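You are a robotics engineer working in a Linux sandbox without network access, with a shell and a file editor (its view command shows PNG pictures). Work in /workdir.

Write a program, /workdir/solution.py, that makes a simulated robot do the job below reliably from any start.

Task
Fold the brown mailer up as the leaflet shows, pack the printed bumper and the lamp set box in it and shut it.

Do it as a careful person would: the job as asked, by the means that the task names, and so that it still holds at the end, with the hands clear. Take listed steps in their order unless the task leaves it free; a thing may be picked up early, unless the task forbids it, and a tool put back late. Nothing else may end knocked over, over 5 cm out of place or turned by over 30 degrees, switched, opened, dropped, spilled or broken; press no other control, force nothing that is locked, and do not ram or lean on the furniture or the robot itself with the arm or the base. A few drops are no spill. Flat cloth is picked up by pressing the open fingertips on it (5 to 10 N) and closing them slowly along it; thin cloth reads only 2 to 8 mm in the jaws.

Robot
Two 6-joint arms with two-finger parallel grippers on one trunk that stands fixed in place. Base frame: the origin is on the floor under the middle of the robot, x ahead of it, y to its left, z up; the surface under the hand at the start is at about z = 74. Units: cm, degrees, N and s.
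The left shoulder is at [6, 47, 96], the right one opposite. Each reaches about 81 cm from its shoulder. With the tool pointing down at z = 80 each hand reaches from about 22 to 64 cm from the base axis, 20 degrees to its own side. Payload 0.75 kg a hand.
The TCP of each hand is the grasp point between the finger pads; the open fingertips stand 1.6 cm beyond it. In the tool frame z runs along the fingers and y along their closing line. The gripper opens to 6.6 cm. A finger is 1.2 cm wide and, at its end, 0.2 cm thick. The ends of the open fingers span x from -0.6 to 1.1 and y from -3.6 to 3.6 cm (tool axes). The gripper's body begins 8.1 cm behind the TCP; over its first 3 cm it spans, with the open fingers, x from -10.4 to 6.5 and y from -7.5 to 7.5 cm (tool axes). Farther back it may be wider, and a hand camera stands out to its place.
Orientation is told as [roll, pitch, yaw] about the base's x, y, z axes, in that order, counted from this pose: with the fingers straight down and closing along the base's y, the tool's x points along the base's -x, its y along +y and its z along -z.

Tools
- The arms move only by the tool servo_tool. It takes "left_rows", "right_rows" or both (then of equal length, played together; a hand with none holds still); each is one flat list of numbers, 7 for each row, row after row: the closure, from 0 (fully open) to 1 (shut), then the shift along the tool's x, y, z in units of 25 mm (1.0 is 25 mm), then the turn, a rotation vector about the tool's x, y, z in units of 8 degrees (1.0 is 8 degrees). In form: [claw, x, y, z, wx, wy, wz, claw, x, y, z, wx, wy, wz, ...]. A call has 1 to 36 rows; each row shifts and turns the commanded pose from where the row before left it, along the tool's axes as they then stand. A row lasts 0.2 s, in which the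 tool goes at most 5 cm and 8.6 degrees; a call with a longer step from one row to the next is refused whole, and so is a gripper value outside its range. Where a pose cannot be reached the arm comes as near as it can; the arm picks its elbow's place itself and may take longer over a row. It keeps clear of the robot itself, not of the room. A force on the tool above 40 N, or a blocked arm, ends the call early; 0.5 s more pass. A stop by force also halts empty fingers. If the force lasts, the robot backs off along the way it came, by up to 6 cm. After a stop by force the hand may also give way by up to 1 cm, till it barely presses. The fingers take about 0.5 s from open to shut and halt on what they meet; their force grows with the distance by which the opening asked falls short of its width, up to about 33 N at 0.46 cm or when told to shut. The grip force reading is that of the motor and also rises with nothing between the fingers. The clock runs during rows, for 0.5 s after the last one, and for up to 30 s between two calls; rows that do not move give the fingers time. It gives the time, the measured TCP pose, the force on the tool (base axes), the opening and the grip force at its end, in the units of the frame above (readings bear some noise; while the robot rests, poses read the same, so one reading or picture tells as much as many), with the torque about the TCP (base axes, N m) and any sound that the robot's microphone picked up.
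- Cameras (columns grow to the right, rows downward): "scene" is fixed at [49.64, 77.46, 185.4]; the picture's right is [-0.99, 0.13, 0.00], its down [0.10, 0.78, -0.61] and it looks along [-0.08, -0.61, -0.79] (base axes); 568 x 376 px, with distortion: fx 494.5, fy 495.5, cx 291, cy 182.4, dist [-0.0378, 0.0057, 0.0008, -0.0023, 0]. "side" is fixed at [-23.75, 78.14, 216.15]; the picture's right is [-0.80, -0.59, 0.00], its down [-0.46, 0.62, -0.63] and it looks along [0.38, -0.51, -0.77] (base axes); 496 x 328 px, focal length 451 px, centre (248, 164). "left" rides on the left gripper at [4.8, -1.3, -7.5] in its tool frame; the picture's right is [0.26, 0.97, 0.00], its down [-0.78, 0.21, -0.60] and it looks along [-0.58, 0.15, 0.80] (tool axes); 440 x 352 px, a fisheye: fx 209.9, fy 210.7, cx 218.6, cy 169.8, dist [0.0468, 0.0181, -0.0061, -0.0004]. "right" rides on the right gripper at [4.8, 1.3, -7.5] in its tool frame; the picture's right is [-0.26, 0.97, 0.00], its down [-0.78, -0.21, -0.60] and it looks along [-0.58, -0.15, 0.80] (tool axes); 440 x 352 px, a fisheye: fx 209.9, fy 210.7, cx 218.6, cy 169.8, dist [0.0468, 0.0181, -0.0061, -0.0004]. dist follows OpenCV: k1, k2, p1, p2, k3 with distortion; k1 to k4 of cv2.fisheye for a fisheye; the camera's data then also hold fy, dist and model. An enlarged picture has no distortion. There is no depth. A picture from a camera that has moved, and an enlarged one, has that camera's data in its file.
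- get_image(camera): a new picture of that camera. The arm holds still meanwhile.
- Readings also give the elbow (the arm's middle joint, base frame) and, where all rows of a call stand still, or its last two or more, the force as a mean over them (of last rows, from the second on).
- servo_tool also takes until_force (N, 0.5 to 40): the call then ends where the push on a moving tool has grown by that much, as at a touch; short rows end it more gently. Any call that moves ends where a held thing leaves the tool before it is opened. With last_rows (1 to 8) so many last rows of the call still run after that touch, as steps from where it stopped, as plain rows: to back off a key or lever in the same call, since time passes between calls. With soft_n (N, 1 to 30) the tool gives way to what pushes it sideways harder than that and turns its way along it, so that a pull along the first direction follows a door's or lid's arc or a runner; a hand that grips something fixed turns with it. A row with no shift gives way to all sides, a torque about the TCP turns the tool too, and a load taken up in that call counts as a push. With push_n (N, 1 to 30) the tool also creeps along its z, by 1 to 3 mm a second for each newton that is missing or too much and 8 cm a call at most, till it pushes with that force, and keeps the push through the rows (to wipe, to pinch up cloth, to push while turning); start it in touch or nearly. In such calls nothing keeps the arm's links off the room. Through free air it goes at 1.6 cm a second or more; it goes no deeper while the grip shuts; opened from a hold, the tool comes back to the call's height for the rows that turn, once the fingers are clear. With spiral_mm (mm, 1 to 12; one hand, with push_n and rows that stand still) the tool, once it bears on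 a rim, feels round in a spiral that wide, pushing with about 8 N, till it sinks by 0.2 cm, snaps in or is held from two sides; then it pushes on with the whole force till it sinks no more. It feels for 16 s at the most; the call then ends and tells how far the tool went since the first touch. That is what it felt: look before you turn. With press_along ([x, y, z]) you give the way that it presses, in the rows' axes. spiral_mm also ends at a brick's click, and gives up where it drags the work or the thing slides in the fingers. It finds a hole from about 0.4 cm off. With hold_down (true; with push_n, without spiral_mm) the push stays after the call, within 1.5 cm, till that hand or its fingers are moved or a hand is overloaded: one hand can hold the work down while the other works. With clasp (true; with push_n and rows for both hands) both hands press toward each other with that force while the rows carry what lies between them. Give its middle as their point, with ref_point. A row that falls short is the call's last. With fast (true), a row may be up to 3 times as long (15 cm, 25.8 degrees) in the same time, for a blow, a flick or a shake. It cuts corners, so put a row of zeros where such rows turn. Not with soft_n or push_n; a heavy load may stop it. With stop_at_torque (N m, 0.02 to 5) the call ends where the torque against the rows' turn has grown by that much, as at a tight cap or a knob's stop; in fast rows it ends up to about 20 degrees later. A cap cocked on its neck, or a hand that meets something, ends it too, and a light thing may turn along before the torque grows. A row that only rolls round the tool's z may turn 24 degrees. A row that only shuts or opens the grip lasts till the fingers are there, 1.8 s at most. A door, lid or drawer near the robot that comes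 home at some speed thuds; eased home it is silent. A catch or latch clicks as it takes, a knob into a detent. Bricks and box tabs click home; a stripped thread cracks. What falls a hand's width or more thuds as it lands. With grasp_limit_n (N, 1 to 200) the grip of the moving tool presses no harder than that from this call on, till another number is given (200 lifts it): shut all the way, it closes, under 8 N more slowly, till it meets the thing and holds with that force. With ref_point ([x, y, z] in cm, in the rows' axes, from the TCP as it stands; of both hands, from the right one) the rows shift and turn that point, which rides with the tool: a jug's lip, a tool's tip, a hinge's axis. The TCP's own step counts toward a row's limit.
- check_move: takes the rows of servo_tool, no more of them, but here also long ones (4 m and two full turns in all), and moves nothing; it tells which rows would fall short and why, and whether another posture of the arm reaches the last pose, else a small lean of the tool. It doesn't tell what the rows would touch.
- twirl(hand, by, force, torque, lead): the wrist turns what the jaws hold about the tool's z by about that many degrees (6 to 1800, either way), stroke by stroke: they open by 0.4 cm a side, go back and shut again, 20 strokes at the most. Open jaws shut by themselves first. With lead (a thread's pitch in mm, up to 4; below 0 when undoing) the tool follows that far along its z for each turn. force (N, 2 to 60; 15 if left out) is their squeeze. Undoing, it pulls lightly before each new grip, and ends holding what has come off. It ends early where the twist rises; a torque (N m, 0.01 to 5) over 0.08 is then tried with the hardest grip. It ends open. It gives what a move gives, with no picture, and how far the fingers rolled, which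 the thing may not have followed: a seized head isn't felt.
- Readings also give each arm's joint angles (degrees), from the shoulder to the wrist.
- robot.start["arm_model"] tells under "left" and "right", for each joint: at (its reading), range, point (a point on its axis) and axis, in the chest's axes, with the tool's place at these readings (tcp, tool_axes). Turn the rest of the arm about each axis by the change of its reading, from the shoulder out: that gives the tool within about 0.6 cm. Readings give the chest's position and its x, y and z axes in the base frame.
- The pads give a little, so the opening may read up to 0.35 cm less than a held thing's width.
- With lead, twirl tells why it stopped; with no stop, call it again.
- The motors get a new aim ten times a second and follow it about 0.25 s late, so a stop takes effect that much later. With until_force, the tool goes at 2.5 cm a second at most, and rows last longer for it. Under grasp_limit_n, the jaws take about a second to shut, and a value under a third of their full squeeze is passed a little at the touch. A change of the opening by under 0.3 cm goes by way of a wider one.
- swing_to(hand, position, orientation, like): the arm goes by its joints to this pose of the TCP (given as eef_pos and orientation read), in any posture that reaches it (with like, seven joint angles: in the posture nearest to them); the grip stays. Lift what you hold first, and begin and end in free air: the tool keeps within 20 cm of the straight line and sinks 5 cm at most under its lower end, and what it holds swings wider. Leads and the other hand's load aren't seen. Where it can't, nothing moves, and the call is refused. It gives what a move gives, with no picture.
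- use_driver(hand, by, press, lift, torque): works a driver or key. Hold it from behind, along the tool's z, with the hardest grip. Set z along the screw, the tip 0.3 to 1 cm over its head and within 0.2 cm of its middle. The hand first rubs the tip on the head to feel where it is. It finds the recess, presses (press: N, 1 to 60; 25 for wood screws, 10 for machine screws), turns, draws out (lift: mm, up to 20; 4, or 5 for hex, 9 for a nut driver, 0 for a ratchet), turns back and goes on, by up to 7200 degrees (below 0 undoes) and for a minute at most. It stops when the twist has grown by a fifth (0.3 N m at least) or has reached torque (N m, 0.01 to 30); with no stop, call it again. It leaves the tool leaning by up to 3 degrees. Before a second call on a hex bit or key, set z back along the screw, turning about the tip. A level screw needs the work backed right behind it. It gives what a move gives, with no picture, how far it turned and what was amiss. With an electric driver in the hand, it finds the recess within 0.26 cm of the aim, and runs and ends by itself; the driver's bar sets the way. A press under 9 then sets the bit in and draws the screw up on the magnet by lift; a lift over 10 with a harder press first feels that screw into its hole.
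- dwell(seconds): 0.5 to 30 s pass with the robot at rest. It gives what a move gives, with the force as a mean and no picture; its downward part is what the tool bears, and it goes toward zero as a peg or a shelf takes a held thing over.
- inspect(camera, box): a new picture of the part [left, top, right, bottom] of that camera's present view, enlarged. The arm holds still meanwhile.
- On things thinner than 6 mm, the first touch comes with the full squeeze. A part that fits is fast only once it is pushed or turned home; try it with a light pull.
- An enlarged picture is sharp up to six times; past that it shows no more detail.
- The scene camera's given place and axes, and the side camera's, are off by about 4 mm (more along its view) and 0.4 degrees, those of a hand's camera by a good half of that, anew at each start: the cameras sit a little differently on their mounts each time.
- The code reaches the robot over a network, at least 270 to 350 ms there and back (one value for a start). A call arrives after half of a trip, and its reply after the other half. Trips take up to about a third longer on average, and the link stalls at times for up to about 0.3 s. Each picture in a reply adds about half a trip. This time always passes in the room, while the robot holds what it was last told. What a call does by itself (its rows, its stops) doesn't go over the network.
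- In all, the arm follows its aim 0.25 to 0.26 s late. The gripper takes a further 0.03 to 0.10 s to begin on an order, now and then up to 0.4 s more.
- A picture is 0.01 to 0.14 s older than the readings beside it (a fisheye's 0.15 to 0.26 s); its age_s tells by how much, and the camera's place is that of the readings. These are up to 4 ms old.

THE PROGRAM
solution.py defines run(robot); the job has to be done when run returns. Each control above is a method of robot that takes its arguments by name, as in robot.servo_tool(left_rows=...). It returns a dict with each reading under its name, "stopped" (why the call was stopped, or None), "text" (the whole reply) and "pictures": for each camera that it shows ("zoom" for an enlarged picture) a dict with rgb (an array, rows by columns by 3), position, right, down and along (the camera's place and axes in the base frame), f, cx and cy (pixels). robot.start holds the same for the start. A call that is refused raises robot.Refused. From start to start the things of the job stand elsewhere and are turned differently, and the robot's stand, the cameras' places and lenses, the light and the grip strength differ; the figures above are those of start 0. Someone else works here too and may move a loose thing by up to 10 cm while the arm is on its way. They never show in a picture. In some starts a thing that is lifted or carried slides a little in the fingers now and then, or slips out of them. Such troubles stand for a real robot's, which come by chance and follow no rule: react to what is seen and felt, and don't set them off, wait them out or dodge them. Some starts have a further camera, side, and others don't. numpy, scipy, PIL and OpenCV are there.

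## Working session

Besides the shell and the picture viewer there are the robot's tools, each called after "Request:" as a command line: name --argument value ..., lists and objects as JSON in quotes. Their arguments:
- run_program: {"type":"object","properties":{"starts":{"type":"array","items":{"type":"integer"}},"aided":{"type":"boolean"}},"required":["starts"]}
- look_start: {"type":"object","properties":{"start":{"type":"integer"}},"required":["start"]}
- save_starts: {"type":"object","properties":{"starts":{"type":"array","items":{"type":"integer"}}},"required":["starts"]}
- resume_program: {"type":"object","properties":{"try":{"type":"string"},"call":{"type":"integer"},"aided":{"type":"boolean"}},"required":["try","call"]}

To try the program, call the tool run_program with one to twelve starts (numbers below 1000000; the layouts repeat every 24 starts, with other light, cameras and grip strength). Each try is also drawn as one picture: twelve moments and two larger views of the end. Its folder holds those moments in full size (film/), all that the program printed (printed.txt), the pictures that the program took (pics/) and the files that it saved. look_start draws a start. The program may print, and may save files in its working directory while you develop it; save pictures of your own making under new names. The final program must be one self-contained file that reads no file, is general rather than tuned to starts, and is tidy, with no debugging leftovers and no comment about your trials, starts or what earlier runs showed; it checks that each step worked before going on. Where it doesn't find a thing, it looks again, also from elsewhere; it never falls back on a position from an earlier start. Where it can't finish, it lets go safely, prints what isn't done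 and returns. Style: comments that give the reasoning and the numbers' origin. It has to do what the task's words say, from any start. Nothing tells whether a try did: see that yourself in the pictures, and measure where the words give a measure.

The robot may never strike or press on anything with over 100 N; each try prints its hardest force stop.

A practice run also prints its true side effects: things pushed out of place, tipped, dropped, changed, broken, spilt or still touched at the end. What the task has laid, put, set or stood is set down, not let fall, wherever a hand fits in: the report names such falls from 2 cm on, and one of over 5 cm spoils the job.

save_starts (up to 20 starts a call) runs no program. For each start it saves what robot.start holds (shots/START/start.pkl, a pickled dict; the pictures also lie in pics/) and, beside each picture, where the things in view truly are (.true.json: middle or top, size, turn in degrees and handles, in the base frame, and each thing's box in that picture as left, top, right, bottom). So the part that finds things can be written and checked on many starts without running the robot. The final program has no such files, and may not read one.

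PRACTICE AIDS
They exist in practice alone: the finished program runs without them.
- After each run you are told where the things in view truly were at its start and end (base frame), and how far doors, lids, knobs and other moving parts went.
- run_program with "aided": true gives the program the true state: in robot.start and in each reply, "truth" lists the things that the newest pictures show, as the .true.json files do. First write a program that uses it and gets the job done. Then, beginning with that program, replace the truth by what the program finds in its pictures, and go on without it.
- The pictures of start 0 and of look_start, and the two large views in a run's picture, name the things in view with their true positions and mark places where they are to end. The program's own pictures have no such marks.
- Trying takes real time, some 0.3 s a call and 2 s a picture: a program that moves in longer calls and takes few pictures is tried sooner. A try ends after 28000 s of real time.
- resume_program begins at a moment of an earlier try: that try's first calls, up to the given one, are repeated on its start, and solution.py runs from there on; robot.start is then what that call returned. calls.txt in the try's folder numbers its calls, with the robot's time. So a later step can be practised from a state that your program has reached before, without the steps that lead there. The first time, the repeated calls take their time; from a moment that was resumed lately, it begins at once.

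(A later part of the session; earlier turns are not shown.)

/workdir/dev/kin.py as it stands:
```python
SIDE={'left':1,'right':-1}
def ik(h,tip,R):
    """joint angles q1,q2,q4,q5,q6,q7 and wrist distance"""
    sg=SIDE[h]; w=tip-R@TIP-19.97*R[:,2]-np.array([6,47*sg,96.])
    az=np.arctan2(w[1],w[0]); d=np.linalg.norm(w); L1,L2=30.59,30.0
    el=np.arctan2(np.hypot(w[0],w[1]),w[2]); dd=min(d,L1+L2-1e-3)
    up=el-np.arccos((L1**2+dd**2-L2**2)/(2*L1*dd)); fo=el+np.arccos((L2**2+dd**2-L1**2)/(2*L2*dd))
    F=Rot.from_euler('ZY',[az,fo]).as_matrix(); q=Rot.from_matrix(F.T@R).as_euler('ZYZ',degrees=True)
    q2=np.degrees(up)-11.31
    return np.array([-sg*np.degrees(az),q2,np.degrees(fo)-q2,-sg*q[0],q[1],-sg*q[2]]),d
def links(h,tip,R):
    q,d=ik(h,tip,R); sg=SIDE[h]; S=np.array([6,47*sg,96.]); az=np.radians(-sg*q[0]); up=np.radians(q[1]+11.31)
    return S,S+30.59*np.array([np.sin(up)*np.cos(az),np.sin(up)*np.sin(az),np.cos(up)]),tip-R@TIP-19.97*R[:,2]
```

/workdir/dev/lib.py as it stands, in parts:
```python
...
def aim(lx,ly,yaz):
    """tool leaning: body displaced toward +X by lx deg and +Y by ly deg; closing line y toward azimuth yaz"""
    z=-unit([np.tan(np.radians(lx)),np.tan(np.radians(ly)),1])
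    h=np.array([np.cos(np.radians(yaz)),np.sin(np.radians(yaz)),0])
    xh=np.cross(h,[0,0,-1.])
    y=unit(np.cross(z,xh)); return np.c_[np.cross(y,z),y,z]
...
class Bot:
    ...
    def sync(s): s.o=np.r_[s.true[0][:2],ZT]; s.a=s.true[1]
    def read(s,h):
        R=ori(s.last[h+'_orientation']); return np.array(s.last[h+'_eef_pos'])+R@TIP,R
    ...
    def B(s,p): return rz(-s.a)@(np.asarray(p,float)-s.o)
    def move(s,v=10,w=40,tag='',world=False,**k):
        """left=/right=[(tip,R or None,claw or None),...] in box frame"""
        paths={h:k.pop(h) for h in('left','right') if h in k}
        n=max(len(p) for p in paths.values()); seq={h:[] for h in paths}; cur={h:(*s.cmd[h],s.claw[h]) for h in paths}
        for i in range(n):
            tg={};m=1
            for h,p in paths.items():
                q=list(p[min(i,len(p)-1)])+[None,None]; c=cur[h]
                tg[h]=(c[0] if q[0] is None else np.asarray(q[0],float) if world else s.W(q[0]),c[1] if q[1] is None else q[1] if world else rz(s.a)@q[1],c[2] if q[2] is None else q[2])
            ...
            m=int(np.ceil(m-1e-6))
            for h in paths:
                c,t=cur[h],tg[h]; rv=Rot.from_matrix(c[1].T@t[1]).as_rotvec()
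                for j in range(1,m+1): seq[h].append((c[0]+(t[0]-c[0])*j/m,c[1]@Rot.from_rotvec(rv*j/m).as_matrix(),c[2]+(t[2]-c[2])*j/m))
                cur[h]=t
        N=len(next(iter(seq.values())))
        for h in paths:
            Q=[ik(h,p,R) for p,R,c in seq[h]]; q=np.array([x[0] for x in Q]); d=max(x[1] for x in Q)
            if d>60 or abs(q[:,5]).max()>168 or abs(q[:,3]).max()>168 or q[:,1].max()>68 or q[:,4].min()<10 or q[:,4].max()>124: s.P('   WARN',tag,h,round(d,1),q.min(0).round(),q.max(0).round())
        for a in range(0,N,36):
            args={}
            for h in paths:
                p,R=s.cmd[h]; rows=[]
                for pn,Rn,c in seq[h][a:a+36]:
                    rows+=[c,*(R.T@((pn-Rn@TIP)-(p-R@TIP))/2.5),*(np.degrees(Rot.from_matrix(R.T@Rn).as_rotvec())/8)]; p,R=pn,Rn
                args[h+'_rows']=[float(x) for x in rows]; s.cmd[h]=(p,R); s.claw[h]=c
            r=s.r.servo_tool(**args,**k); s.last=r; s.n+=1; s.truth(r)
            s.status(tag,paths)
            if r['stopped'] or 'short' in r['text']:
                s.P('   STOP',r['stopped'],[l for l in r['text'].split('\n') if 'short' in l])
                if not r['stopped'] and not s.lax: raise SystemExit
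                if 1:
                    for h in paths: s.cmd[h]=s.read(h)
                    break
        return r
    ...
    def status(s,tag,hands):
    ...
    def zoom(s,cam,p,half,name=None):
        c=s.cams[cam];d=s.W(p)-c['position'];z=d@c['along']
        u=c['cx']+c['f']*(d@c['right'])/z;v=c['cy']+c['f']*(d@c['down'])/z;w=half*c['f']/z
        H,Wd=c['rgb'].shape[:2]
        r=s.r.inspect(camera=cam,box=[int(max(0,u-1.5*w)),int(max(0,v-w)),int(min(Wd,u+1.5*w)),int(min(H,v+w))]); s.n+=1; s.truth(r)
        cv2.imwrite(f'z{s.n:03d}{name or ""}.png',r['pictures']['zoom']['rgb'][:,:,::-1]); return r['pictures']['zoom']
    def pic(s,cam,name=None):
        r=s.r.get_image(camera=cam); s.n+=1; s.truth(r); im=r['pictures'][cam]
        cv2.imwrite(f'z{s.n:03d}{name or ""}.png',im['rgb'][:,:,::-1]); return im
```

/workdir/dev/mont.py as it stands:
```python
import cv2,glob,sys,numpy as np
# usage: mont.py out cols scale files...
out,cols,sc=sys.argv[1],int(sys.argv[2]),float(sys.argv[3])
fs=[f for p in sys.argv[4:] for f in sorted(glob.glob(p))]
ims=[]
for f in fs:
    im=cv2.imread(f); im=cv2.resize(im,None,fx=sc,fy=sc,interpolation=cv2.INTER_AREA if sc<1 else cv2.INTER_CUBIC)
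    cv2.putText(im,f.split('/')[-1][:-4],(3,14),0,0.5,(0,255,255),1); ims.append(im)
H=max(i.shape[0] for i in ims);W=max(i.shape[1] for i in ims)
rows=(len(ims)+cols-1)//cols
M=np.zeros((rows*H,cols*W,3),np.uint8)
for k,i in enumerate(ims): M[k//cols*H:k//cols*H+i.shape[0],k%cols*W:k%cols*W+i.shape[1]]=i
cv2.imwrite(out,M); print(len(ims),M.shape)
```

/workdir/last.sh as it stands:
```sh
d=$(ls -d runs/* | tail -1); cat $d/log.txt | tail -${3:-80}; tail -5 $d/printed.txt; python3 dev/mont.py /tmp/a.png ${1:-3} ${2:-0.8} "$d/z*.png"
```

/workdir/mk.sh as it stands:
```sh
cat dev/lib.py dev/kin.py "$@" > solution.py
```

```bash
cd /workdir; sh last.sh 4 0.7
```

```text
1 app |l [-12.38, 3.81, 12.84] e[0.12, -0.19, 0.84] 1.0d F[1, -3, 6] w0.0 |r [2.17, -4.72, 8.8] e[0.17, 0.28, 0.8] 0.8d F[2, 3, 6] w0.0 |box [0.0, 0.0] 0 t0 
   WARN down left 33.5 [  59.   13.  124. -138.    7.  -24.] [ 59.  28. 125. -44.  11.  70.]
2 down |l [-12.23, 3.8, 2.17] e[0.27, -0.2, 0.67] 0.5d F[-5, 2, 5] w0.0 |r [2.09, -4.65, 2.36] e[0.09, 0.35, 0.86] 0.8d F[0, 2, 4] w0.0 |box [0.0, 0.0] 0 t0 
3 z0.4 |l [-12.35, 3.98, 0.89] e[0.15, -0.02, 0.49] 0.2d F[-6, 4, 8] w0.0 |r [2.03, -4.82, 1.15] e[0.03, 0.18, 0.75] 0.4d F[-2, -5, 6] w0.0 |box [0.0, 0.0] 0 t0 
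4 z0 |l [-12.4, 4.02, 0.45] e[0.1, 0.02, 0.45] 0.1d F[-8, 4, 8] w0.0 |r [2.01, -4.83, 0.72] e[0.01, 0.17, 0.72] 0.4d F[-2, -7, 7] w0.0 |box [0.0, 0.0] 0 t0 
5 z-0.4 |l [-12.38, 3.98, 0.24] e[0.12, -0.02, 0.64] 0.2d F[-8, 3, 10] w0.0 |r [2.05, -4.72, 0.64] e[0.05, 0.28, 1.04] 0.7d F[-2, -9, 10] w0.0 |box [-0.1, 0.1] 0 t0 
6 z-0.8 |l [-12.36, 3.97, 0.24] e[0.14, -0.03, 0.64] 0.3d F[-7, 3, 9] w0.0 |r [2.08, -4.57, 0.64] e[0.08, 0.43, 1.44] 1.2d F[-2, -10, 15] w0.0 |box [-0.0, 0.2] 0 t0 
9 x-11.5 |l [-11.52, 3.95, 0.33] e[-0.02, -0.05, 0.63] 0.4d F[-11, 5, 5] w0.0 |box [0.0, 0.4] 0 t0 
10 x-11 |l [-11.0, 3.87, 0.23] e[0.0, -0.13, 0.53] 0.3d F[-14, 6, 10] w0.0 |box [0.0, 0.4] 0 t0 
11 x-10.6 |l [-10.77, 3.8, 0.24] e[-0.17, -0.2, 0.54] 0.2d F[-19, 7, 13] w0.0 |box [0.0, 0.4] 0 t0 
12 x-10.3 |l [-10.33, 3.78, 0.25] e[-0.03, -0.22, 0.55] 0.5d F[-15, 4, 8] w0.0 |box [0.3, 0.4] -2 t0 
   WARN a8 left 35.3 [  57.   31.  120. -140.    9.   67.] [  57.   32.  120. -137.   10.   70.]
15 a8 |l [-10.38, 4.02, 0.22] e[-0.08, 0.02, -0.51] 0.8d F[0, -2, -5] w0.0 |box [0.4, 0.5] -3 t0 
   WARN a20 left 35.3 [  57.   30.  120. -133.    8.   58.] [  57.   30.  120. -128.    9.   63.]
16 a20 |l [-10.61, 4.26, 0.42] e[-0.58, 0.26, -1.36] 1.8d F[-1, -2, -7] w0.0 |box [0.4, 0.5] -3 t0 
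   WARN a40 left 36.1 [  56.   28.  118. -123.    6.   33.] [  57.   29.  120. -104.    7.   53.]
17 a40 |l [-9.74, 4.27, 1.97] e[-0.61, 0.27, -1.37] 1.9d F[-1, -2, -5] w0.0 |box [0.4, 0.5] -3 t0 
   WARN a60 left 37.3 [ 55.  27. 115. -96.   6.  -0.] [ 56.  28. 117. -71.   6.  26.]
18 a60 |l [-8.41, 4.22, 3.03] e[-0.66, 0.22, -1.48] 2.0d F[1, -1, -5] w0.0 |box [0.4, 0.5] -3 t0 
   WARN a90 left 39.7 [ 54.  28. 109. -64.   6. -32.] [ 55.  30. 114. -41.   7.  -7.]
21 a90 |l [-5.29, 3.94, 5.17] e[-0.14, -0.06, 0.37] 0.3d F[-12, 6, 7] w0.0 |box [0.4, 0.5] -3 t0 
22  |box [0.4, 0.5] -3 t0 
   WARN back left 39.0 [  54.   28.  111. -117.    5.  -22.] [ 56.  29. 118. -50.   7.  47.]
23 back |l [-8.96, 3.95, 2.67] e[0.35, -0.05, 0.27] 0.3d F[5, -1, -1] w0.0 |box [0.4, 0.5] -3 t0 
24  |box [0.4, 0.5] -3 t0 
   WARN a110 left 41.3 [  53.   29.  105. -111.    5.  -42.] [ 56.  32. 117. -31.   8.  40.]
25 a110 |l [-3.68, 3.89, 5.04] e[-0.17, -0.11, 0.53] 0.3d F[-13, 6, 4] w0.0 |box [0.4, 0.5] -3 t0 
26  |box [0.4, 0.5] -3 t0 
   WARN back left 40.5 [ 53.  28. 107. -89.   5. -37.] [ 56.  31. 116. -36.   7.  18.]
27 back |l [-8.31, 4.25, 2.68] e[-0.07, 0.25, -1.0] 1.3d F[12, -5, -11] w0.0 |box [0.4, 0.5] -3 t0 
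28  |box [0.4, 0.5] -3 t0 
   WARN a130 left 42.6 [ 52.  29. 102. -83.   5. -48.] [ 55.  35. 115. -26.   8.  12.]
29 a130 |l [-2.3, 4.07, 4.06] e[-0.23, 0.07, 0.38] 0.2d F[-12, 6, 6] w0.0 |box [0.5, 0.5] -3 t0 
30  |box [0.5, 0.5] -3 t0 
   WARN back left 41.9 [ 53.  28. 104. -60.   6. -45.] [ 55.  34. 113. -28.   8. -12.]
31 back |l [-6.84, 4.31, 3.48] e[-0.04, 0.31, -1.03] 1.4d F[12, -6, -10] w0.0 |box [0.4, 0.6] -3 t0 
32  |box [0.4, 0.6] -3 t0 
12 (792, 1592, 3)
```

View /tmp/a.png

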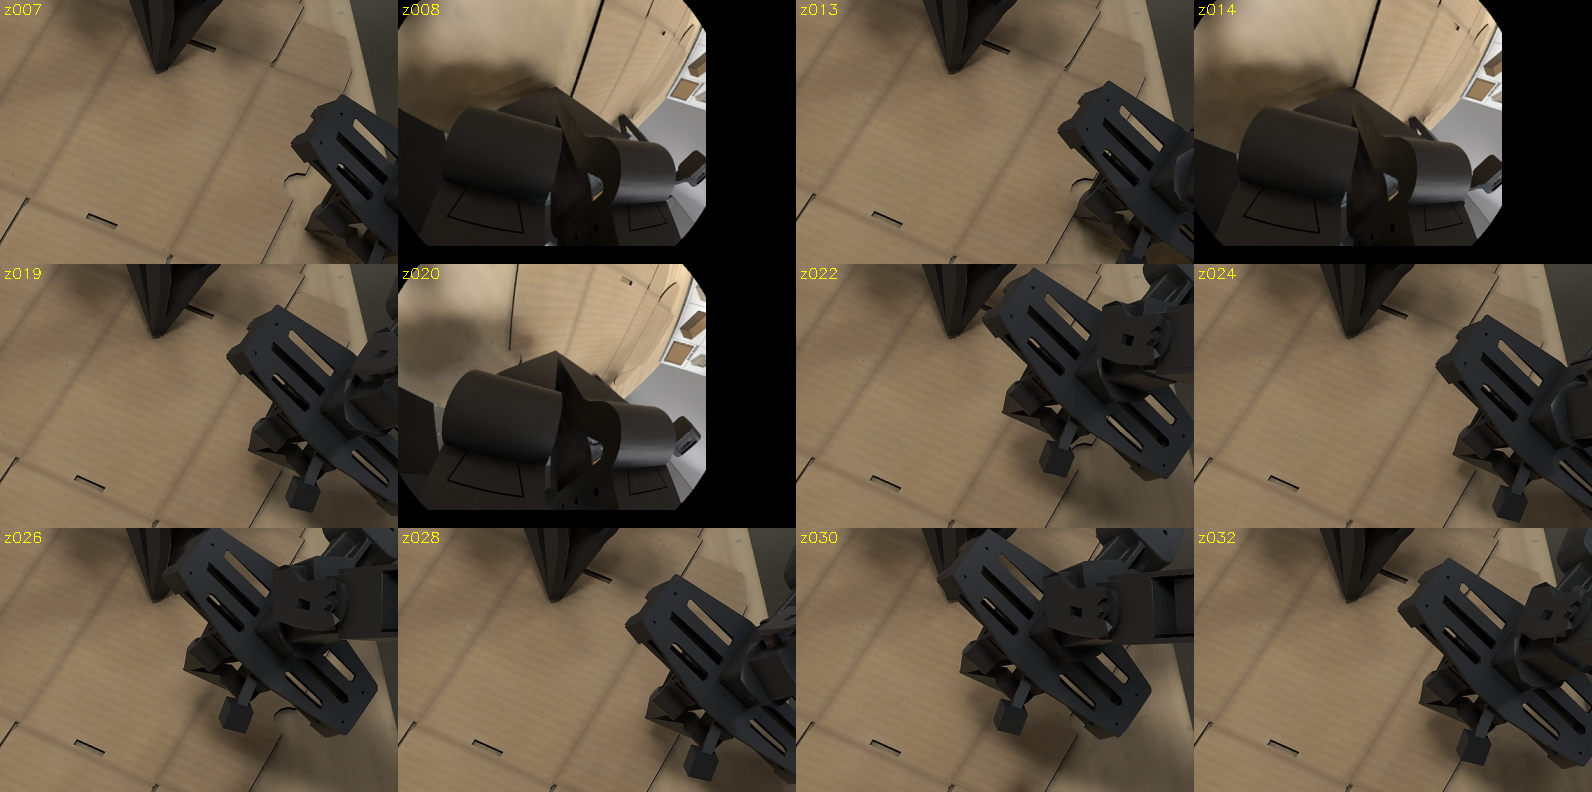

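```bash
cd /workdir; cat >> dev/kin.py <<'E'
def fk(h,q):
    sg=SIDE[h]; az,up,fo=np.radians([-sg*q[0],q[1]+11.31,q[1]+q[2]])
    r=30.59*np.sin(up)+30*np.sin(fo); w=np.array([6+r*np.cos(az),47*sg+r*np.sin(az),96+30.59*np.cos(up)+30*np.cos(fo)])
    R=Rot.from_euler('ZY',[az,fo]).as_matrix()@Rot.from_euler('ZYZ',[-sg*q[3],q[4],-sg*q[5]],degrees=True).as_matrix()
    return w+19.97*R[:,2]+R@TIP,R
E
cat > dev/e3.py <<'E'
def run(robot):
    b=Bot(robot); D=[]; H=('left','right'); rng=np.random.default_rng(1)
    def rec(tag):
        for h in H: D.append((tag,h,ik(h,*b.cmd[h])[0],ik(h,*b.read(h))[0],b.last[h+'_joint angles'],b.last[h+'_contact_force'],b.last[h+'_torque']))
    rec('s')
    for k,(p,a) in enumerate((((34,12,82),(0,15,90)),((38,12,82),(-5,40,0)),((40,16,82),(25,-10,45)))):
        P={h:(np.array(p)*[1,SIDE[h],1],aim(a[0],a[1]*SIDE[h],a[2] if h=='left' else 180-a[2]),1) for h in H}
        b.move(world=True,v=15,**{h:[P[h]] for h in H}); rec('p')
        q0={h:ik(h,*b.cmd[h])[0] for h in H}
        steps=[3,0,-3,-2.5,-2,-1.5,-1,0,1,3,0] if k==0 else [3,-3,3,0]
        for d in steps:
            b.move(world=True,v=5,**{h:[fk(h,q0[h]+d*np.array([-.5,-.5,1,1.5,1.5,1.5]))] for h in H}); rec(d)
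        b.last=robot.dwell(seconds=5); rec('dw')
    pickle.dump(D,open('D.pkl','wb'))
E
sh mk.sh dev/e3.py
```

```text
(no output)
```

Request:
run_program --starts '[1,2]'

```text
start 1: the program ran to its end; ended at 54 s after 25 calls; force stops 0; side effects: none; picture: runs/011_start1/film.png
truly, at the start (base frame, cm): brown mailer middle [35.4, -9.5, 74.1], turned -71.0 degrees; printed bumper middle [38.8, 18.7, 74.8], turned -49.0 degrees; brown mailer inside top [35.8, -9.4, 74.3], turned -71.0 degrees; lamp set box middle [40.6, -42.3, 74.9], turned -35.0 degrees; brown mailer left wall top middle [30.4, 4.6, 74.1], turned to -0.0 degrees (shut 90.0, open 0.0); brown mailer left back ear middle [39.3, 3.2, 74.1], turned to 0.0 degrees (shut 90.0, open 0.0); brown mailer left inner wall middle [29.4, 7.6, 74.1], turned to -0.0 degrees (shut 90.0, open 0.0); brown mailer left outer wall middle [31.5, 1.6, 74.1], turned to -0.0 degrees (shut 90.0, open 0.0); brown mailer left lid wing middle [47.2, 5.0, 74.1], turned to 0.0 degrees (shut 90.0, open 0.0); brown mailer left front ear middle [24.4, -2.0, 74.1], turned to -0.0 degrees (shut 90.0, open 0.0); brown mailer back wall middle [43.0, -6.8, 74.1], turned to -0.0 degrees (shut 90.0, open 0.0); brown mailer right inner wall middle [41.4, -26.6, 74.1], turned to -0.0 degrees (shut 90.0, open 0.0); brown mailer right wall top middle [40.3, -23.7, 74.1], turned to -0.0 degrees (shut 90.0, open 0.0); brown mailer lid middle [50.4, -4.2, 74.1], turned to -0.0 degrees (shut 90.0, open 0.0); brown mailer right outer wall middle [39.3, -20.6, 74.1], turned to -0.0 degrees (shut 90.0, open 0.0); brown mailer front wall middle [27.8, -12.2, 74.1], turned to 0.0 degrees (shut 90.0, open 0.0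)
truly, at the end (base frame, cm): brown mailer middle [35.4, -9.5, 74.1], turned -71.0 degrees; printed bumper middle [38.8, 18.7, 74.8], turned -49.0 degrees; brown mailer inside top [35.8, -9.4, 74.3], turned -71.0 degrees; lamp set box middle [40.6, -42.3, 74.9], turned -35.0 degrees; brown mailer right outer wall middle [39.3, -20.6, 74.1], turned to -0.0 degrees (shut 90.0, open 0.0); brown mailer right back ear middle [46.4, -17.0, 74.1], turned to 0.0 degrees (shut 90.0, open 0.0); brown mailer right wall top middle [40.3, -23.7, 74.1], turned to -0.0 degrees (shut 90.0, open 0.0); brown mailer back wall middle [43.0, -6.8, 74.1], turned to -0.0 degrees (shut 90.0, open 0.0); brown mailer right inner wall middle [41.4, -26.6, 74.1], turned to -0.0 degrees (shut 90.0, open 0.0); brown mailer right front ear middle [31.5, -22.3, 74.1], turned to -0.0 degrees (shut 90.0, open 0.0); brown mailer left lid wing middle [47.2, 5.0, 74.1], turned to 0.0 degrees (shut 90.0, open 0.0); brown mailer left back ear middle [39.3, 3.2, 74.1], turned to 0.0 degrees (shut 90.0, open 0.0); brown mailer right lid wing middle [53.7, -13.5, 74.1], turned to 0.0 degrees (shut 90.0, open 0.0); brown mailer front wall middle [27.8, -12.2, 74.1], turned to 0.0 degrees (shut 90.0, open 0.0); brown mailer left inner wall middle [29.4, 7.6, 74.1], turned to -0.0 degrees (shut 90.0, open 0.0); brown mailer left wall top middle [30.4, 4.6, 74.1], turned to -0.0 degrees (shut 90.0, open 0.0)
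truly, parts that move: brown mailer left wall top turns from 90 (shut) to 0 (open) degrees: -0 at the start, -0 to -0 on the way, -0 at the end; brown mailer left back ear turns from 90 (shut) to 0 (open) degrees: 0 at the start, 0 to 0 on the way, 0 at the end; brown mailer left inner wall turns from 90 (shut) to 0 (open) degrees: -0 at the start, -0 to -0 on the way, -0 at the end; brown mailer left outer wall turns from 90 (shut) to 0 (open) degrees: -0 at the start, -0 to -0 on the way, -0 at the end; brown mailer left lid wing turns from 90 (shut) to 0 (open) degrees: 0 at the start, 0 to 0 on the way, 0 at the end; brown mailer left front ear turns from 90 (shut) to 0 (open) degrees: -0 at the start, -0 to -0 on the way, -0 at the end; brown mailer back wall turns from 90 (shut) to 0 (open) degrees: -0 at the start, -0 to -0 on the way, -0 at the end; brown mailer right inner wall turns from 90 (shut) to 0 (open) degrees: -0 at the start, -0 to -0 on the way, -0 at the end

start 2: the program ran to its end; ended at 54 s after 25 calls; force stops 0; side effects: none; picture: runs/011_start2/film.png
truly, at the start (base frame, cm): brown mailer middle [38.2, -2.9, 74.1], turned -58.0 degrees; printed bumper middle [42.0, 29.7, 74.8], turned -71.0 degrees; brown mailer inside top [38.5, -2.7, 74.3], turned -58.0 degrees; lamp set box middle [54.5, -30.9, 74.9], turned -32.0 degrees; brown mailer right front ear middle [37.1, -16.2, 74.1], turned to -0.0 degrees (shut 90.0, open 0.0); brown mailer right outer wall middle [44.4, -12.9, 74.1], turned to -0.0 degrees (shut 90.0, open 0.0); brown mailer right wall top middle [46.1, -15.6, 74.1], turned to -0.0 degrees (shut 90.0, open 0.0); brown mailer right inner wall middle [47.7, -18.3, 74.1], turned to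 -0.0 degrees (shut 90.0, open 0.0); brown mailer left outer wall middle [32.0, 7.1, 74.1], turned to -0.0 degrees (shut 90.0, open 0.0); brown mailer left wall top middle [30.3, 9.9, 74.1], turned to -0.0 degrees (shut 90.0, open 0.0); brown mailer front wall middle [31.4, -7.1, 74.1], turned to 0.0 degrees (shut 90.0, open 0.0); brown mailer left back ear middle [39.3, 10.4, 74.1], turned to 0.0 degrees (shut 90.0, open 0.0); brown mailer left inner wall middle [28.7, 12.6, 74.1], turned to -0.0 degrees (shut 90.0, open 0.0); brown mailer left front ear middle [25.8, 2.1, 74.1], turned to -0.0 degrees (shut 90.0, open 0.0); brown mailer right back ear middle [50.6, -7.9, 74.1], turned to 0.0 degrees (shut 90.0, open 0.0); brown mailer left lid wing middle [46.7, 13.9, 74.1], turned to 0.0 degrees (shut 90.0, open 0.0)
truly, at the end (base frame, cm): brown mailer middle [38.2, -2.9, 74.1], turned -58.0 degrees; printed bumper middle [42.0, 29.7, 74.8], turned -71.0 degrees; brown mailer inside top [38.5, -2.7, 74.3], turned -58.0 degrees; lamp set box middle [54.5, -30.9, 74.9], turned -32.0 degrees; brown mailer right front ear middle [37.1, -16.2, 74.1], turned to -0.0 degrees (shut 90.0, open 0.0); brown mailer right outer wall middle [44.4, -12.9, 74.1], turned to -0.0 degrees (shut 90.0, open 0.0); brown mailer right wall top middle [46.1, -15.6, 74.1], turned to -0.0 degrees (shut 90.0, open 0.0); brown mailer left back ear middle [39.3, 10.4, 74.1], turned to 0.0 degrees (shut 90.0, open 0.0); brown mailer left lid wing middle [46.7, 13.9, 74.1], turned to 0.0 degrees (shut 90.0, open 0.0); brown mailer right inner wall middle [47.7, -18.3, 74.1], turned to -0.0 degrees (shut 90.0, open 0.0); brown mailer left wall top middle [30.3, 9.9, 74.1], turned to -0.0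 degrees (shut 90.0, open 0.0); brown mailer left outer wall middle [32.0, 7.1, 74.1], turned to -0.0 degrees (shut 90.0, open 0.0); brown mailer front wall middle [31.4, -7.1, 74.1], turned to 0.0 degrees (shut 90.0, open 0.0); brown mailer left inner wall middle [28.7, 12.6, 74.1], turned to -0.0 degrees (shut 90.0, open 0.0); brown mailer right back ear middle [50.6, -7.9, 74.1], turned to 0.0 degrees (shut 90.0, open 0.0); brown mailer back wall middle [45.1, 1.4, 74.1], turned to -0.0 degrees (shut 90.0, open 0.0)
truly, parts that move: brown mailer right front ear turns from 90 (shut) to 0 (open) degrees: -0 at the start, -0 to -0 on the way, -0 at the end; brown mailer right outer wall turns from 90 (shut) to 0 (open) degrees: -0 at the start, -0 to -0 on the way, -0 at the end; brown mailer right wall top turns from 90 (shut) to 0 (open) degrees: -0 at the start, -0 to -0 on the way, -0 at the end; brown mailer right inner wall turns from 90 (shut) to 0 (open) degrees: -0 at the start, -0 to -0 on the way, -0 at the end; brown mailer left outer wall turns from 90 (shut) to 0 (open) degrees: -0 at the start, -0 to -0 on the way, -0 at the end; brown mailer left wall top turns from 90 (shut) to 0 (open) degrees: -0 at the start, -0 to -0 on the way, -0 at the end; brown mailer front wall turns from 90 (shut) to 0 (open) degrees: 0 at the start, 0 to 0 on the way, 0 at the end; brown mailer left back ear turns from 90 (shut) to 0 (open) degrees: 0 at the start, 0 to 0 on the way, 0 at the end
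```

```bash
cd /workdir; cat > /tmp/t.py <<'E'
import glob
exec(open('dev/lib.py').read()); exec(open('dev/kin.py').read())
np.set_printoptions(precision=2,suppress=True,linewidth=200)
def jac(h,q):
    p,R=fk(h,q); p=p-R@TIP; J=[]
    for j in range(6):
        d=np.zeros(6); d[j]=0.01; p2,R2=fk(h,q+d); p2=p2-R2@TIP
        J.append(np.r_[(p2-p)/100,Rot.from_matrix(R2@R.T).as_rotvec()]/np.radians(0.01))
    return np.array(J)
for n,d in enumerate(sorted(glob.glob('runs/*'))[-2:]):
    D=pickle.load(open(d+'/D.pkl','rb'))
    for hh in('left','right'):
        E=[];T=[]
        for t,h,qc,q,qr,F,M in D:
            if h!=hh: continue
            tau=-jac(h,q)@np.r_[F,M]; E.append(qc-q);T.append(tau)
            if n==0 and h=='left': print(t,qc-q,tau)
        E=np.array(E);T=np.array(T)
        fit=[np.polyfit(T[1:,j],E[1:,j],1) for j in range(6)]
        print(d,hh,'deg/Nm',np.array(fit)[:,0],'bias',np.array(fit)[:,1],'res',np.array([np.std(E[1:,j]-np.polyval(fit[j],T[1:,j])) for j in range(6)]))
        print('    max',E.max(0),'min',E.min(0))
E
python3 /tmp/t.py
```

```text
s [0. 0. 0. 0. 0. 0.] [ 0.28 -0.1  -0.05  0.14  0.01  0.01]
p [-0.14 -0.24  0.58  0.14 -0.81 -0.31] [ 0.01  0.63  3.52 -0.19  1.77  0.07]
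3 [-0.25 -1.29  0.66  0.22 -0.23  0.  ] [ 0.38 -1.34  3.86 -0.12  3.08  0.12]
0 [ 0.15  0.24 -0.26 -0.31 -0.43 -0.26] [ 0.16 -1.36 -3.66  0.27 -2.02 -0.08]
-3 [ 0.25  1.3  -0.7  -0.52 -0.18  0.33] [ 0.03 -0.52 -4.46  0.1  -2.68 -0.1 ]
-2.5 [-0.02  1.05 -0.22  0.1   0.14 -0.19] [-0.03  0.87 -0.87  0.12 -0.53  0.06]
-2 [-0.25  0.71  0.24  0.07  0.14  0.29] [-0.21  1.55  2.17 -0.01  1.06  0.13]
-1.5 [-0.22  0.47  0.26  0.01  0.08  0.1 ] [-0.49  1.02  1.47 -0.03  0.74  0.15]
-1 [-0.15  0.2   0.05 -0.11  0.42  0.28] [-0.54  0.99  2.87 -0.21  1.57  0.1 ]
0 [-0.19 -0.24  0.17 -0.29  0.34  0.58] [-0.2   0.8   3.11 -0.14  1.83  0.13]
1 [-0.17 -0.74 -0.09 -0.26  0.59  0.41] [ 0.18 -0.73  3.61 -0.06  2.66  0.14]
3 [-0.35 -1.11  0.03 -0.15  0.49  0.3 ] [ 0.27 -0.89  3.86 -0.12  2.91  0.12]
0 [ 0.11  0.45 -0.49 -0.52 -0.1   0.01] [-0.01 -1.21 -3.08  0.13 -1.71 -0.09]
dw [ 0.08  0.43 -0.33 -0.57  0.03  0.14] [ 0.32 -0.52 -1.64  0.1  -0.97 -0.1 ]
p [-0.39  1.22 -0.73 -0.88  0.49  0.49] [-1.53  1.93 -1.01  0.2  -1.11  0.09]
3 [-0.28 -0.31 -0.07 -0.77  0.22  0.51] [ 0.57 -0.98  1.49 -0.36  1.18 -0.03]
-3 [ 0.22  1.02 -0.73 -1.24 -0.38  0.64] [-0.59  0.54 -3.25  0.39 -1.56 -0.11]
3 [-0.28 -1.28  0.3  -0.19 -0.03  0.39] [ 0.84 -2.18  2.57 -0.36  2.05  0.15]
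0 [ 0.09  0.25 -0.43 -0.15 -0.29 -0.7 ] [-0.26 -1.08 -2.81  0.44 -0.92 -0.12]
dw [-0.07  0.31 -0.29 -0.2  -0.03 -0.49] [-0.3  -0.23 -1.47  0.19 -0.67 -0.08]
p [-0.21  1.08 -0.92 -0.34  0.54  0.18] [-0.47 -1.98 -5.72  0.18 -3.9   0.02]
3 [-0.2  -0.5   0.64 -0.12  0.11  0.44] [ 0.51  1.29  3.26 -0.03  2.36  0.01]
-3 [ 0.24  0.75 -0.03 -0.46 -0.56 -0.23] [-0.06 -1.94 -5.54  0.01 -4.38 -0.03]
3 [-0.18 -1.77  0.36 -0.26  0.17  0.23] [ 0.63  0.43  5.71 -0.18  5.11 -0.02]
0 [ 0.23 -0.17 -0.45 -0.81 -0.24 -0.16] [ 0.44 -2.19 -3.5   0.38 -2.14 -0.02]
dw [ 0.06 -0.21  0.22 -0.55 -0.22 -0.14] [ 0.01 -0.98 -2.21  0.07 -1.47 -0.02]
runs/011_start1 left deg/Nm [ 0.02  0.15  0.1  -0.65  0.05  1.37] bias [-0.08  0.11 -0.08 -0.31  0.01  0.09] res [0.19 0.8  0.28 0.31 0.33 0.32]
    max [0.25 1.3  0.66 0.22 0.59 0.64] min [-0.39 -1.77 -0.92 -1.24 -0.81 -0.7 ]
runs/011_start1 right deg/Nm [-0.08  0.1   0.11 -0.76  0.07  1.2 ] bias [-0.1  -0.24  0.12  0.62  0.03 -0.25] res [0.17 0.77 0.22 0.29 0.29 0.29]
    max [0.32 0.84 0.88 1.29 0.59 0.37] min [-0.35 -2.05 -0.57  0.   -0.59 -1.25]
runs/011_start2 left deg/Nm [-0.09  0.04  0.1  -0.72  0.08  3.1 ] bias [-0.04  0.09 -0.16 -0.25  0.    0.07] res [0.13 0.76 0.26 0.25 0.28 0.3 ]
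    max [0.21 1.41 0.56 0.26 0.7  0.79] min [-0.33 -1.52 -1.12 -0.83 -0.65 -0.88]
runs/011_start2 right deg/Nm [-0.02  0.04  0.12 -0.85  0.04  0.47] bias [-0.07 -0.03 -0.02  0.15  0.06 -0.07] res [0.18 0.78 0.25 0.37 0.27 0.4 ]
    max [0.27 0.97 0.69 0.67 0.64 0.95] min [-0.34 -1.84 -1.01 -1.18 -0.55 -0.84]
```

```bash
cd /workdir
python3 - <<'E'
s=open('dev/lib.py').read()
s=s.replace("        s.cams=","        s.real=dict(s.cmd); s.fr={h:np.zeros(6) for h in s.cmd}; s.comp=True\n        s.cams=")
old=s[s.index("        for a in range(0,N,36):"):s.index("            r=s.r.servo_tool")]
new='''        out={h:[] for h in paths}; qp={h:ik(h,*s.cmd[h])[0] for h in paths}; prev=dict(s.real)
        for i in range(N):
            nx={}; m=1
            for h in paths:
                p,R,c=seq[h][i]; q=ik(h,p,R)[0]
                s.fr[h]=np.clip(s.fr[h]+(q-qp[h])/0.08,-1,1); qp[h]=q
                nx[h]=fk(h,q+s.fr[h]*PLAY+[0,-0.2,0,0,0,0]) if s.comp else (p,R)
                m=max(m,np.linalg.norm(nx[h][0]-prev[h][0])/4.6,np.degrees(Rot.from_matrix(prev[h][1].T@nx[h][1]).magnitude())/8.4)
            m=int(np.ceil(m))
            for h in paths:
                c,t=prev[h],nx[h]; rv=Rot.from_matrix(c[1].T@t[1]).as_rotvec()
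                for j in range(1,m+1): out[h].append((c[0]+(t[0]-c[0])*j/m,c[1]@Rot.from_rotvec(rv*j/m).as_matrix(),seq[h][i]))
                prev[h]=t
        N=len(next(iter(out.values())))
        for a in range(0,N,36):
            args={}
            for h in paths:
                p,R=s.real[h]; rows=[]
                for pn,Rn,d in out[h][a:a+36]:
                    rows+=[d[2],*(R.T@((pn-Rn@TIP)-(p-R@TIP))/2.5),*(np.degrees(Rot.from_matrix(R.T@Rn).as_rotvec())/8)]; p,R=pn,Rn
                args[h+'_rows']=[float(x) for x in rows]; s.real[h]=(p,R); s.cmd[h]=d[:2]; s.claw[h]=d[2]
'''
s=s.replace(old,new).replace("for h in paths: s.cmd[h]=s.read(h)","for h in paths: s.real[h]=s.cmd[h]=s.read(h); s.fr[h]*=0")
s=s.replace("SHORT={","PLAY=np.array([0.22,1.15,0.5,0.3,0.35,0.3])\nSHORT={",1).replace("p,R=s.cmd[h]; rows=[]\n        for pn,Rn in wps","p,R=s.real[h]; rows=[]\n        for pn,Rn in wps").replace("q[:,4].min()<10","q[:,4].min()<4").replace("v=10,w=40","v=10,w=35")
open('dev/lib.py','w').write(s)
E
cat > dev/e1.py <<'E'
def run(robot):
    b=Bot(robot); b.sync()
    RR=aim(5,-30,150); RL=aim(-33,-8,0)
    b.move(right=[((2.5,2,8),RR,1)],left=[((-12.5,3,12),RL,1)],v=20,tag='app')
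    b.move(right=[((2.5,2,1.5),)],left=[((-12,3,1.5),)],tag='down')
    b.move(right=[((2.5,2,-1.0),)],left=[((-12,3,0),)],v=2,tag=f'z')
    Z=lambda:b.zoom('scene',(-5,0,2),9)
    b.move(left=[((-10.6,3,0),)],v=2,tag=f'x')
    Z(); b.pic('left')
    def arc(a,r=5.3): return (-5.15-r*np.cos(np.radians(a)),3,r*np.sin(np.radians(a)))
    for a in(5,12,20,40):
        b.move(left=[(arc(a,5.4-a/40),)],v=2,tag=f'a{a}'); b.pic('left')
    for a in(60,90,110,130):
        b.move(left=[(arc(a,4.4),)],v=3,tag=f'a{a}')
        Z(); b.status('',[])
        if b.ang['F']<10: return
        b.move(left=[(arc(a-20,4.4),),(arc(a-40,4.4),),(arc(max(a-60,15),4.4),)],v=5,tag=f'back')
        Z(); b.status('',[])
        b.move(left=[(arc(a-30,4.4),)],v=5,tag=f'back')
E
sh mk.sh dev/e1.py
```

```text
(no output)
```

Request:
run_program --starts '[0]' --aided true

```text
start 0: the program ran to its end; ended at 21 s after 16 calls; force stops 0; side effects: mailer is still touched; picture: runs/012_start0/film.png
truly, at the start (base frame, cm): brown mailer middle [40.6, -0.1, 74.1], turned -122.0 degrees; printed bumper middle [41.0, 29.3, 74.8], turned 50.0 degrees; brown mailer inside top [40.9, -0.3, 74.3], turned -122.0 degrees; lamp set box middle [45.5, -32.8, 74.9], turned -176.0 degrees; brown mailer right back ear middle [41.6, -13.4, 74.1], turned to 0.0 degrees (shut 90.0, open 0.0); brown mailer right wall top middle [32.7, -12.8, 74.1], turned to -0.0 degrees (shut 90.0, open 0.0); brown mailer right inner wall middle [31.0, -15.5, 74.1], turned to -0.0 degrees (shut 90.0, open 0.0); brown mailer right outer wall middle [34.4, -10.0, 74.1], turned to -0.0 degrees (shut 90.0, open 0.0); brown mailer right lid wing middle [49.0, -16.8, 74.1], turned to 0.0 degrees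 (shut 90.0, open 0.0); brown mailer right front ear middle [28.2, -5.0, 74.1], turned to -0.0 degrees (shut 90.0, open 0.0); brown mailer back wall middle [47.4, -4.3, 74.1], turned to -0.0 degrees (shut 90.0, open 0.0); brown mailer lid middle [54.1, -8.5, 74.1], turned to -0.0 degrees (shut 90.0, open 0.0); brown mailer left front ear middle [39.5, 13.2, 74.1], turned to -0.0 degrees (shut 90.0, open 0.0); brown mailer front wall middle [33.8, 4.2, 74.1], turned to 0.0 degrees (shut 90.0, open 0.0); brown mailer tuck flap middle [60.5, -12.4, 74.1], turned to -0.0 degrees (shut 90.0, open 0.0); brown mailer left outer wall middle [46.8, 9.9, 74.1], turned to -0.0 degrees (shut 90.0, open 0.0)
truly, at the end (base frame, cm): brown mailer middle [41.4, 0.6, 74.1], turned -122.0 degrees; printed bumper middle [41.0, 29.3, 74.8], turned 50.0 degrees; brown mailer inside top [41.8, 0.4, 74.3], turned -122.0 degrees; lamp set box middle [45.5, -32.8, 74.9], turned -176.0 degrees; brown mailer front wall middle [34.6, 4.8, 74.1], turned to 0.0 degrees (shut 90.0, open 0.0); brown mailer back wall middle [48.3, -3.6, 74.1], turned to 0.0 degrees (shut 90.0, open 0.0); brown mailer left outer wall middle [47.6, 10.6, 74.2], turned to 0.1 degrees (shut 90.0, open 0.0); brown mailer left back ear middle [53.8, 5.6, 74.2], turned to 0.0 degrees (shut 90.0, open 0.0); brown mailer left front ear middle [40.4, 13.9, 74.1], turned to 0.0 degrees (shut 90.0, open 0.0); brown mailer right front ear middle [29.1, -4.4, 74.2], turned to 0.0 degrees (shut 90.0, open 0.0); brown mailer right outer wall middle [35.3, -9.4, 74.2], turned to 0.1 degrees (shut 90.0, open 0.0); brown mailer right back ear middle [42.5, -12.7, 74.2], turned to 0.0 degrees (shut 90.0, open 0.0); brown mailer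 left wall top middle [49.3, 13.4, 74.2], turned to -0.0 degrees (shut 90.0, open 0.0); brown mailer lid middle [55.0, -7.8, 74.2], turned to -0.0 degrees (shut 90.0, open 0.0); brown mailer left lid wing middle [60.2, 0.6, 74.1], turned to 0.0 degrees (shut 90.0, open 0.0); brown mailer right wall top middle [33.6, -12.1, 74.2], turned to -0.0 degrees (shut 90.0, open 0.0)
truly, parts that move: brown mailer right back ear turns from 90 (shut) to 0 (open) degrees: 0 at the start, 0 to 0 on the way, 0 at the end; brown mailer right wall top turns from 90 (shut) to 0 (open) degrees: -0 at the start, -0 to -0 on the way, -0 at the end; brown mailer right inner wall turns from 90 (shut) to 0 (open) degrees: -0 at the start, -0 to -0 on the way, -0 at the end; brown mailer right outer wall turns from 90 (shut) to 0 (open) degrees: -0 at the start, -0 to 0.1 on the way, 0.1 at the end; brown mailer right lid wing turns from 90 (shut) to 0 (open) degrees: 0 at the start, 0 to 0 on the way, 0 at the end; brown mailer right front ear turns from 90 (shut) to 0 (open) degrees: -0 at the start, -0 to -0 on the way, 0 at the end; brown mailer back wall turns from 90 (shut) to 0 (open) degrees: -0 at the start, -0 to -0 on the way, 0 at the end; brown mailer lid turns from 90 (shut) to 0 (open) degrees: -0 at the start, -0 to -0 on the way, -0 at the end
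```

```bash
cd /workdir; sh last.sh 4 0.7
```

```text
1 app |l [-12.63, 2.93, 11.76] e[-0.13, -0.07, -0.24] 0.3d F[1, -3, 6] w0.0 |r [2.48, 1.98, 7.76] e[-0.02, -0.02, -0.24] 0.4d F[-3, -18, 4] w0.0 |box [0.0, 0.0] 0 t0 
2 down |l [-11.87, 3.19, 1.31] e[0.13, 0.19, -0.19] 0.3d F[-10, 6, 7] w0.0 |r [2.28, 1.82, 1.1] e[-0.22, -0.18, -0.4] 0.7d F[-3, -12, 5] w0.0 |box [0.0, 0.0] 0 t0 
3 z |l [-11.61, 3.27, 0.04] e[0.39, 0.27, 0.04] 1.5d F[-7, 6, 9] w0.0 |r [2.54, 2.88, 0.6] e[0.04, 0.88, 1.6] 1.8d F[-4, -18, 19] w0.0 |box [0.1, 0.9] 0 t0 
4 x |l [-10.77, 2.85, 0.02] e[-0.17, -0.15, 0.02] 0.3d F[-17, 5, 12] w0.0 |box [0.2, 1.0] 0 t0 
7 a5 |l [-10.73, 3.1, 0.04] e[-0.33, 0.1, -0.42] 0.6d F[-7, 2, -9] w0.0 |box [0.3, 1.0] 0 t0 
9 a12 |l [-10.17, 3.3, 0.9] e[-0.03, 0.3, -0.16] 0.4d F[-2, 1, -9] w0.0 |box [0.3, 1.0] 0 t0 
11 a20 |l [-9.77, 3.25, 1.54] e[-0.01, 0.25, -0.14] 0.5d F[-1, 2, -9] w0.0 |box [0.3, 1.0] 0 t0 
13 a40 |l [-8.54, 3.28, 2.58] e[-0.02, 0.28, -0.24] 0.4d F[-2, 2, -9] w0.0 |box [0.3, 1.0] 0 t0 
15 a60 |l [-7.46, 3.3, 3.48] e[-0.11, 0.3, -0.33] 0.4d F[-2, 1, -8] w0.0 |box [0.3, 1.0] 0 t0 
16  |box [0.3, 1.0] 0 t0 
7 (528, 1592, 3)
```

View /tmp/a.png

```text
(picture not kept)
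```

```bash
cd /workdir; python3 - <<'E'
s=open('dev/lib.py').read()
s=s.replace("            s.status(tag,paths)\n","""            s.status(tag,paths)
            with open('J.pkl','ab') as f_:
                for h in paths: pickle.dump((s.n,tag,h,ik(h,*s.real[h])[0],ik(h,*s.read(h))[0],r[h+'_contact_force'],r[h+'_torque']),f_)
""")
open('dev/lib.py','w').write(s)
E
cat > dev/e1.py <<'E'
def run(robot):
    b=Bot(robot); b.sync()
    RR=aim(5,-30,150); RL=aim(-33,-8,0)
    b.move(right=[((2.5,2,8),RR,1)],left=[((-12.5,3,12),RL,1)],v=20,tag='app')
    b.move(right=[((2.5,2,0.7),)],left=[((-12,3,1.5),)],tag='down')
    b.move(right=[((2.5,1.4,-1.2),)],v=2,tag=f'z')
    Z=lambda:b.zoom('scene',(-5,0,2),9)
    def arc(a,r=5.3): return (-5.15-r*np.cos(np.radians(a)),3,r*np.sin(np.radians(a)))
    for over,dx,v in((0.6,0.5,2),(1.2,0.5,2),(1.2,1.5,2),(1.0,1,8),(2,1,2)):
        b.pic('left'); b.sync()
        b.move(left=[((-12,3,1.5),),((-12,3,0),),((-10.92+over,3,0),)],v=3,tag=f'over{over}')
        b.move(left=[((-10.92+over+dx,3,1.3),)],v=v,tag=f'lift'); b.pic('left'); b.status('',[])
        if b.ang['F']>4: break
    else: return
    for a in(60,90,110,130):
        b.move(left=[(arc(a,4.2),)],v=3,tag=f'a{a}')
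        Z(); b.status('',[])
        if b.ang['F']<10: return
        b.move(left=[(arc(a-20,4.4),),(arc(a-40,4.4),),(arc(max(a-60,15),4.4),)],v=5,tag=f'back')
        Z(); b.status('',[])
        b.move(left=[(arc(a-30,4.4),)],v=5,tag=f'back')
E
sh mk.sh dev/e1.py
```

```text
(no output)
```

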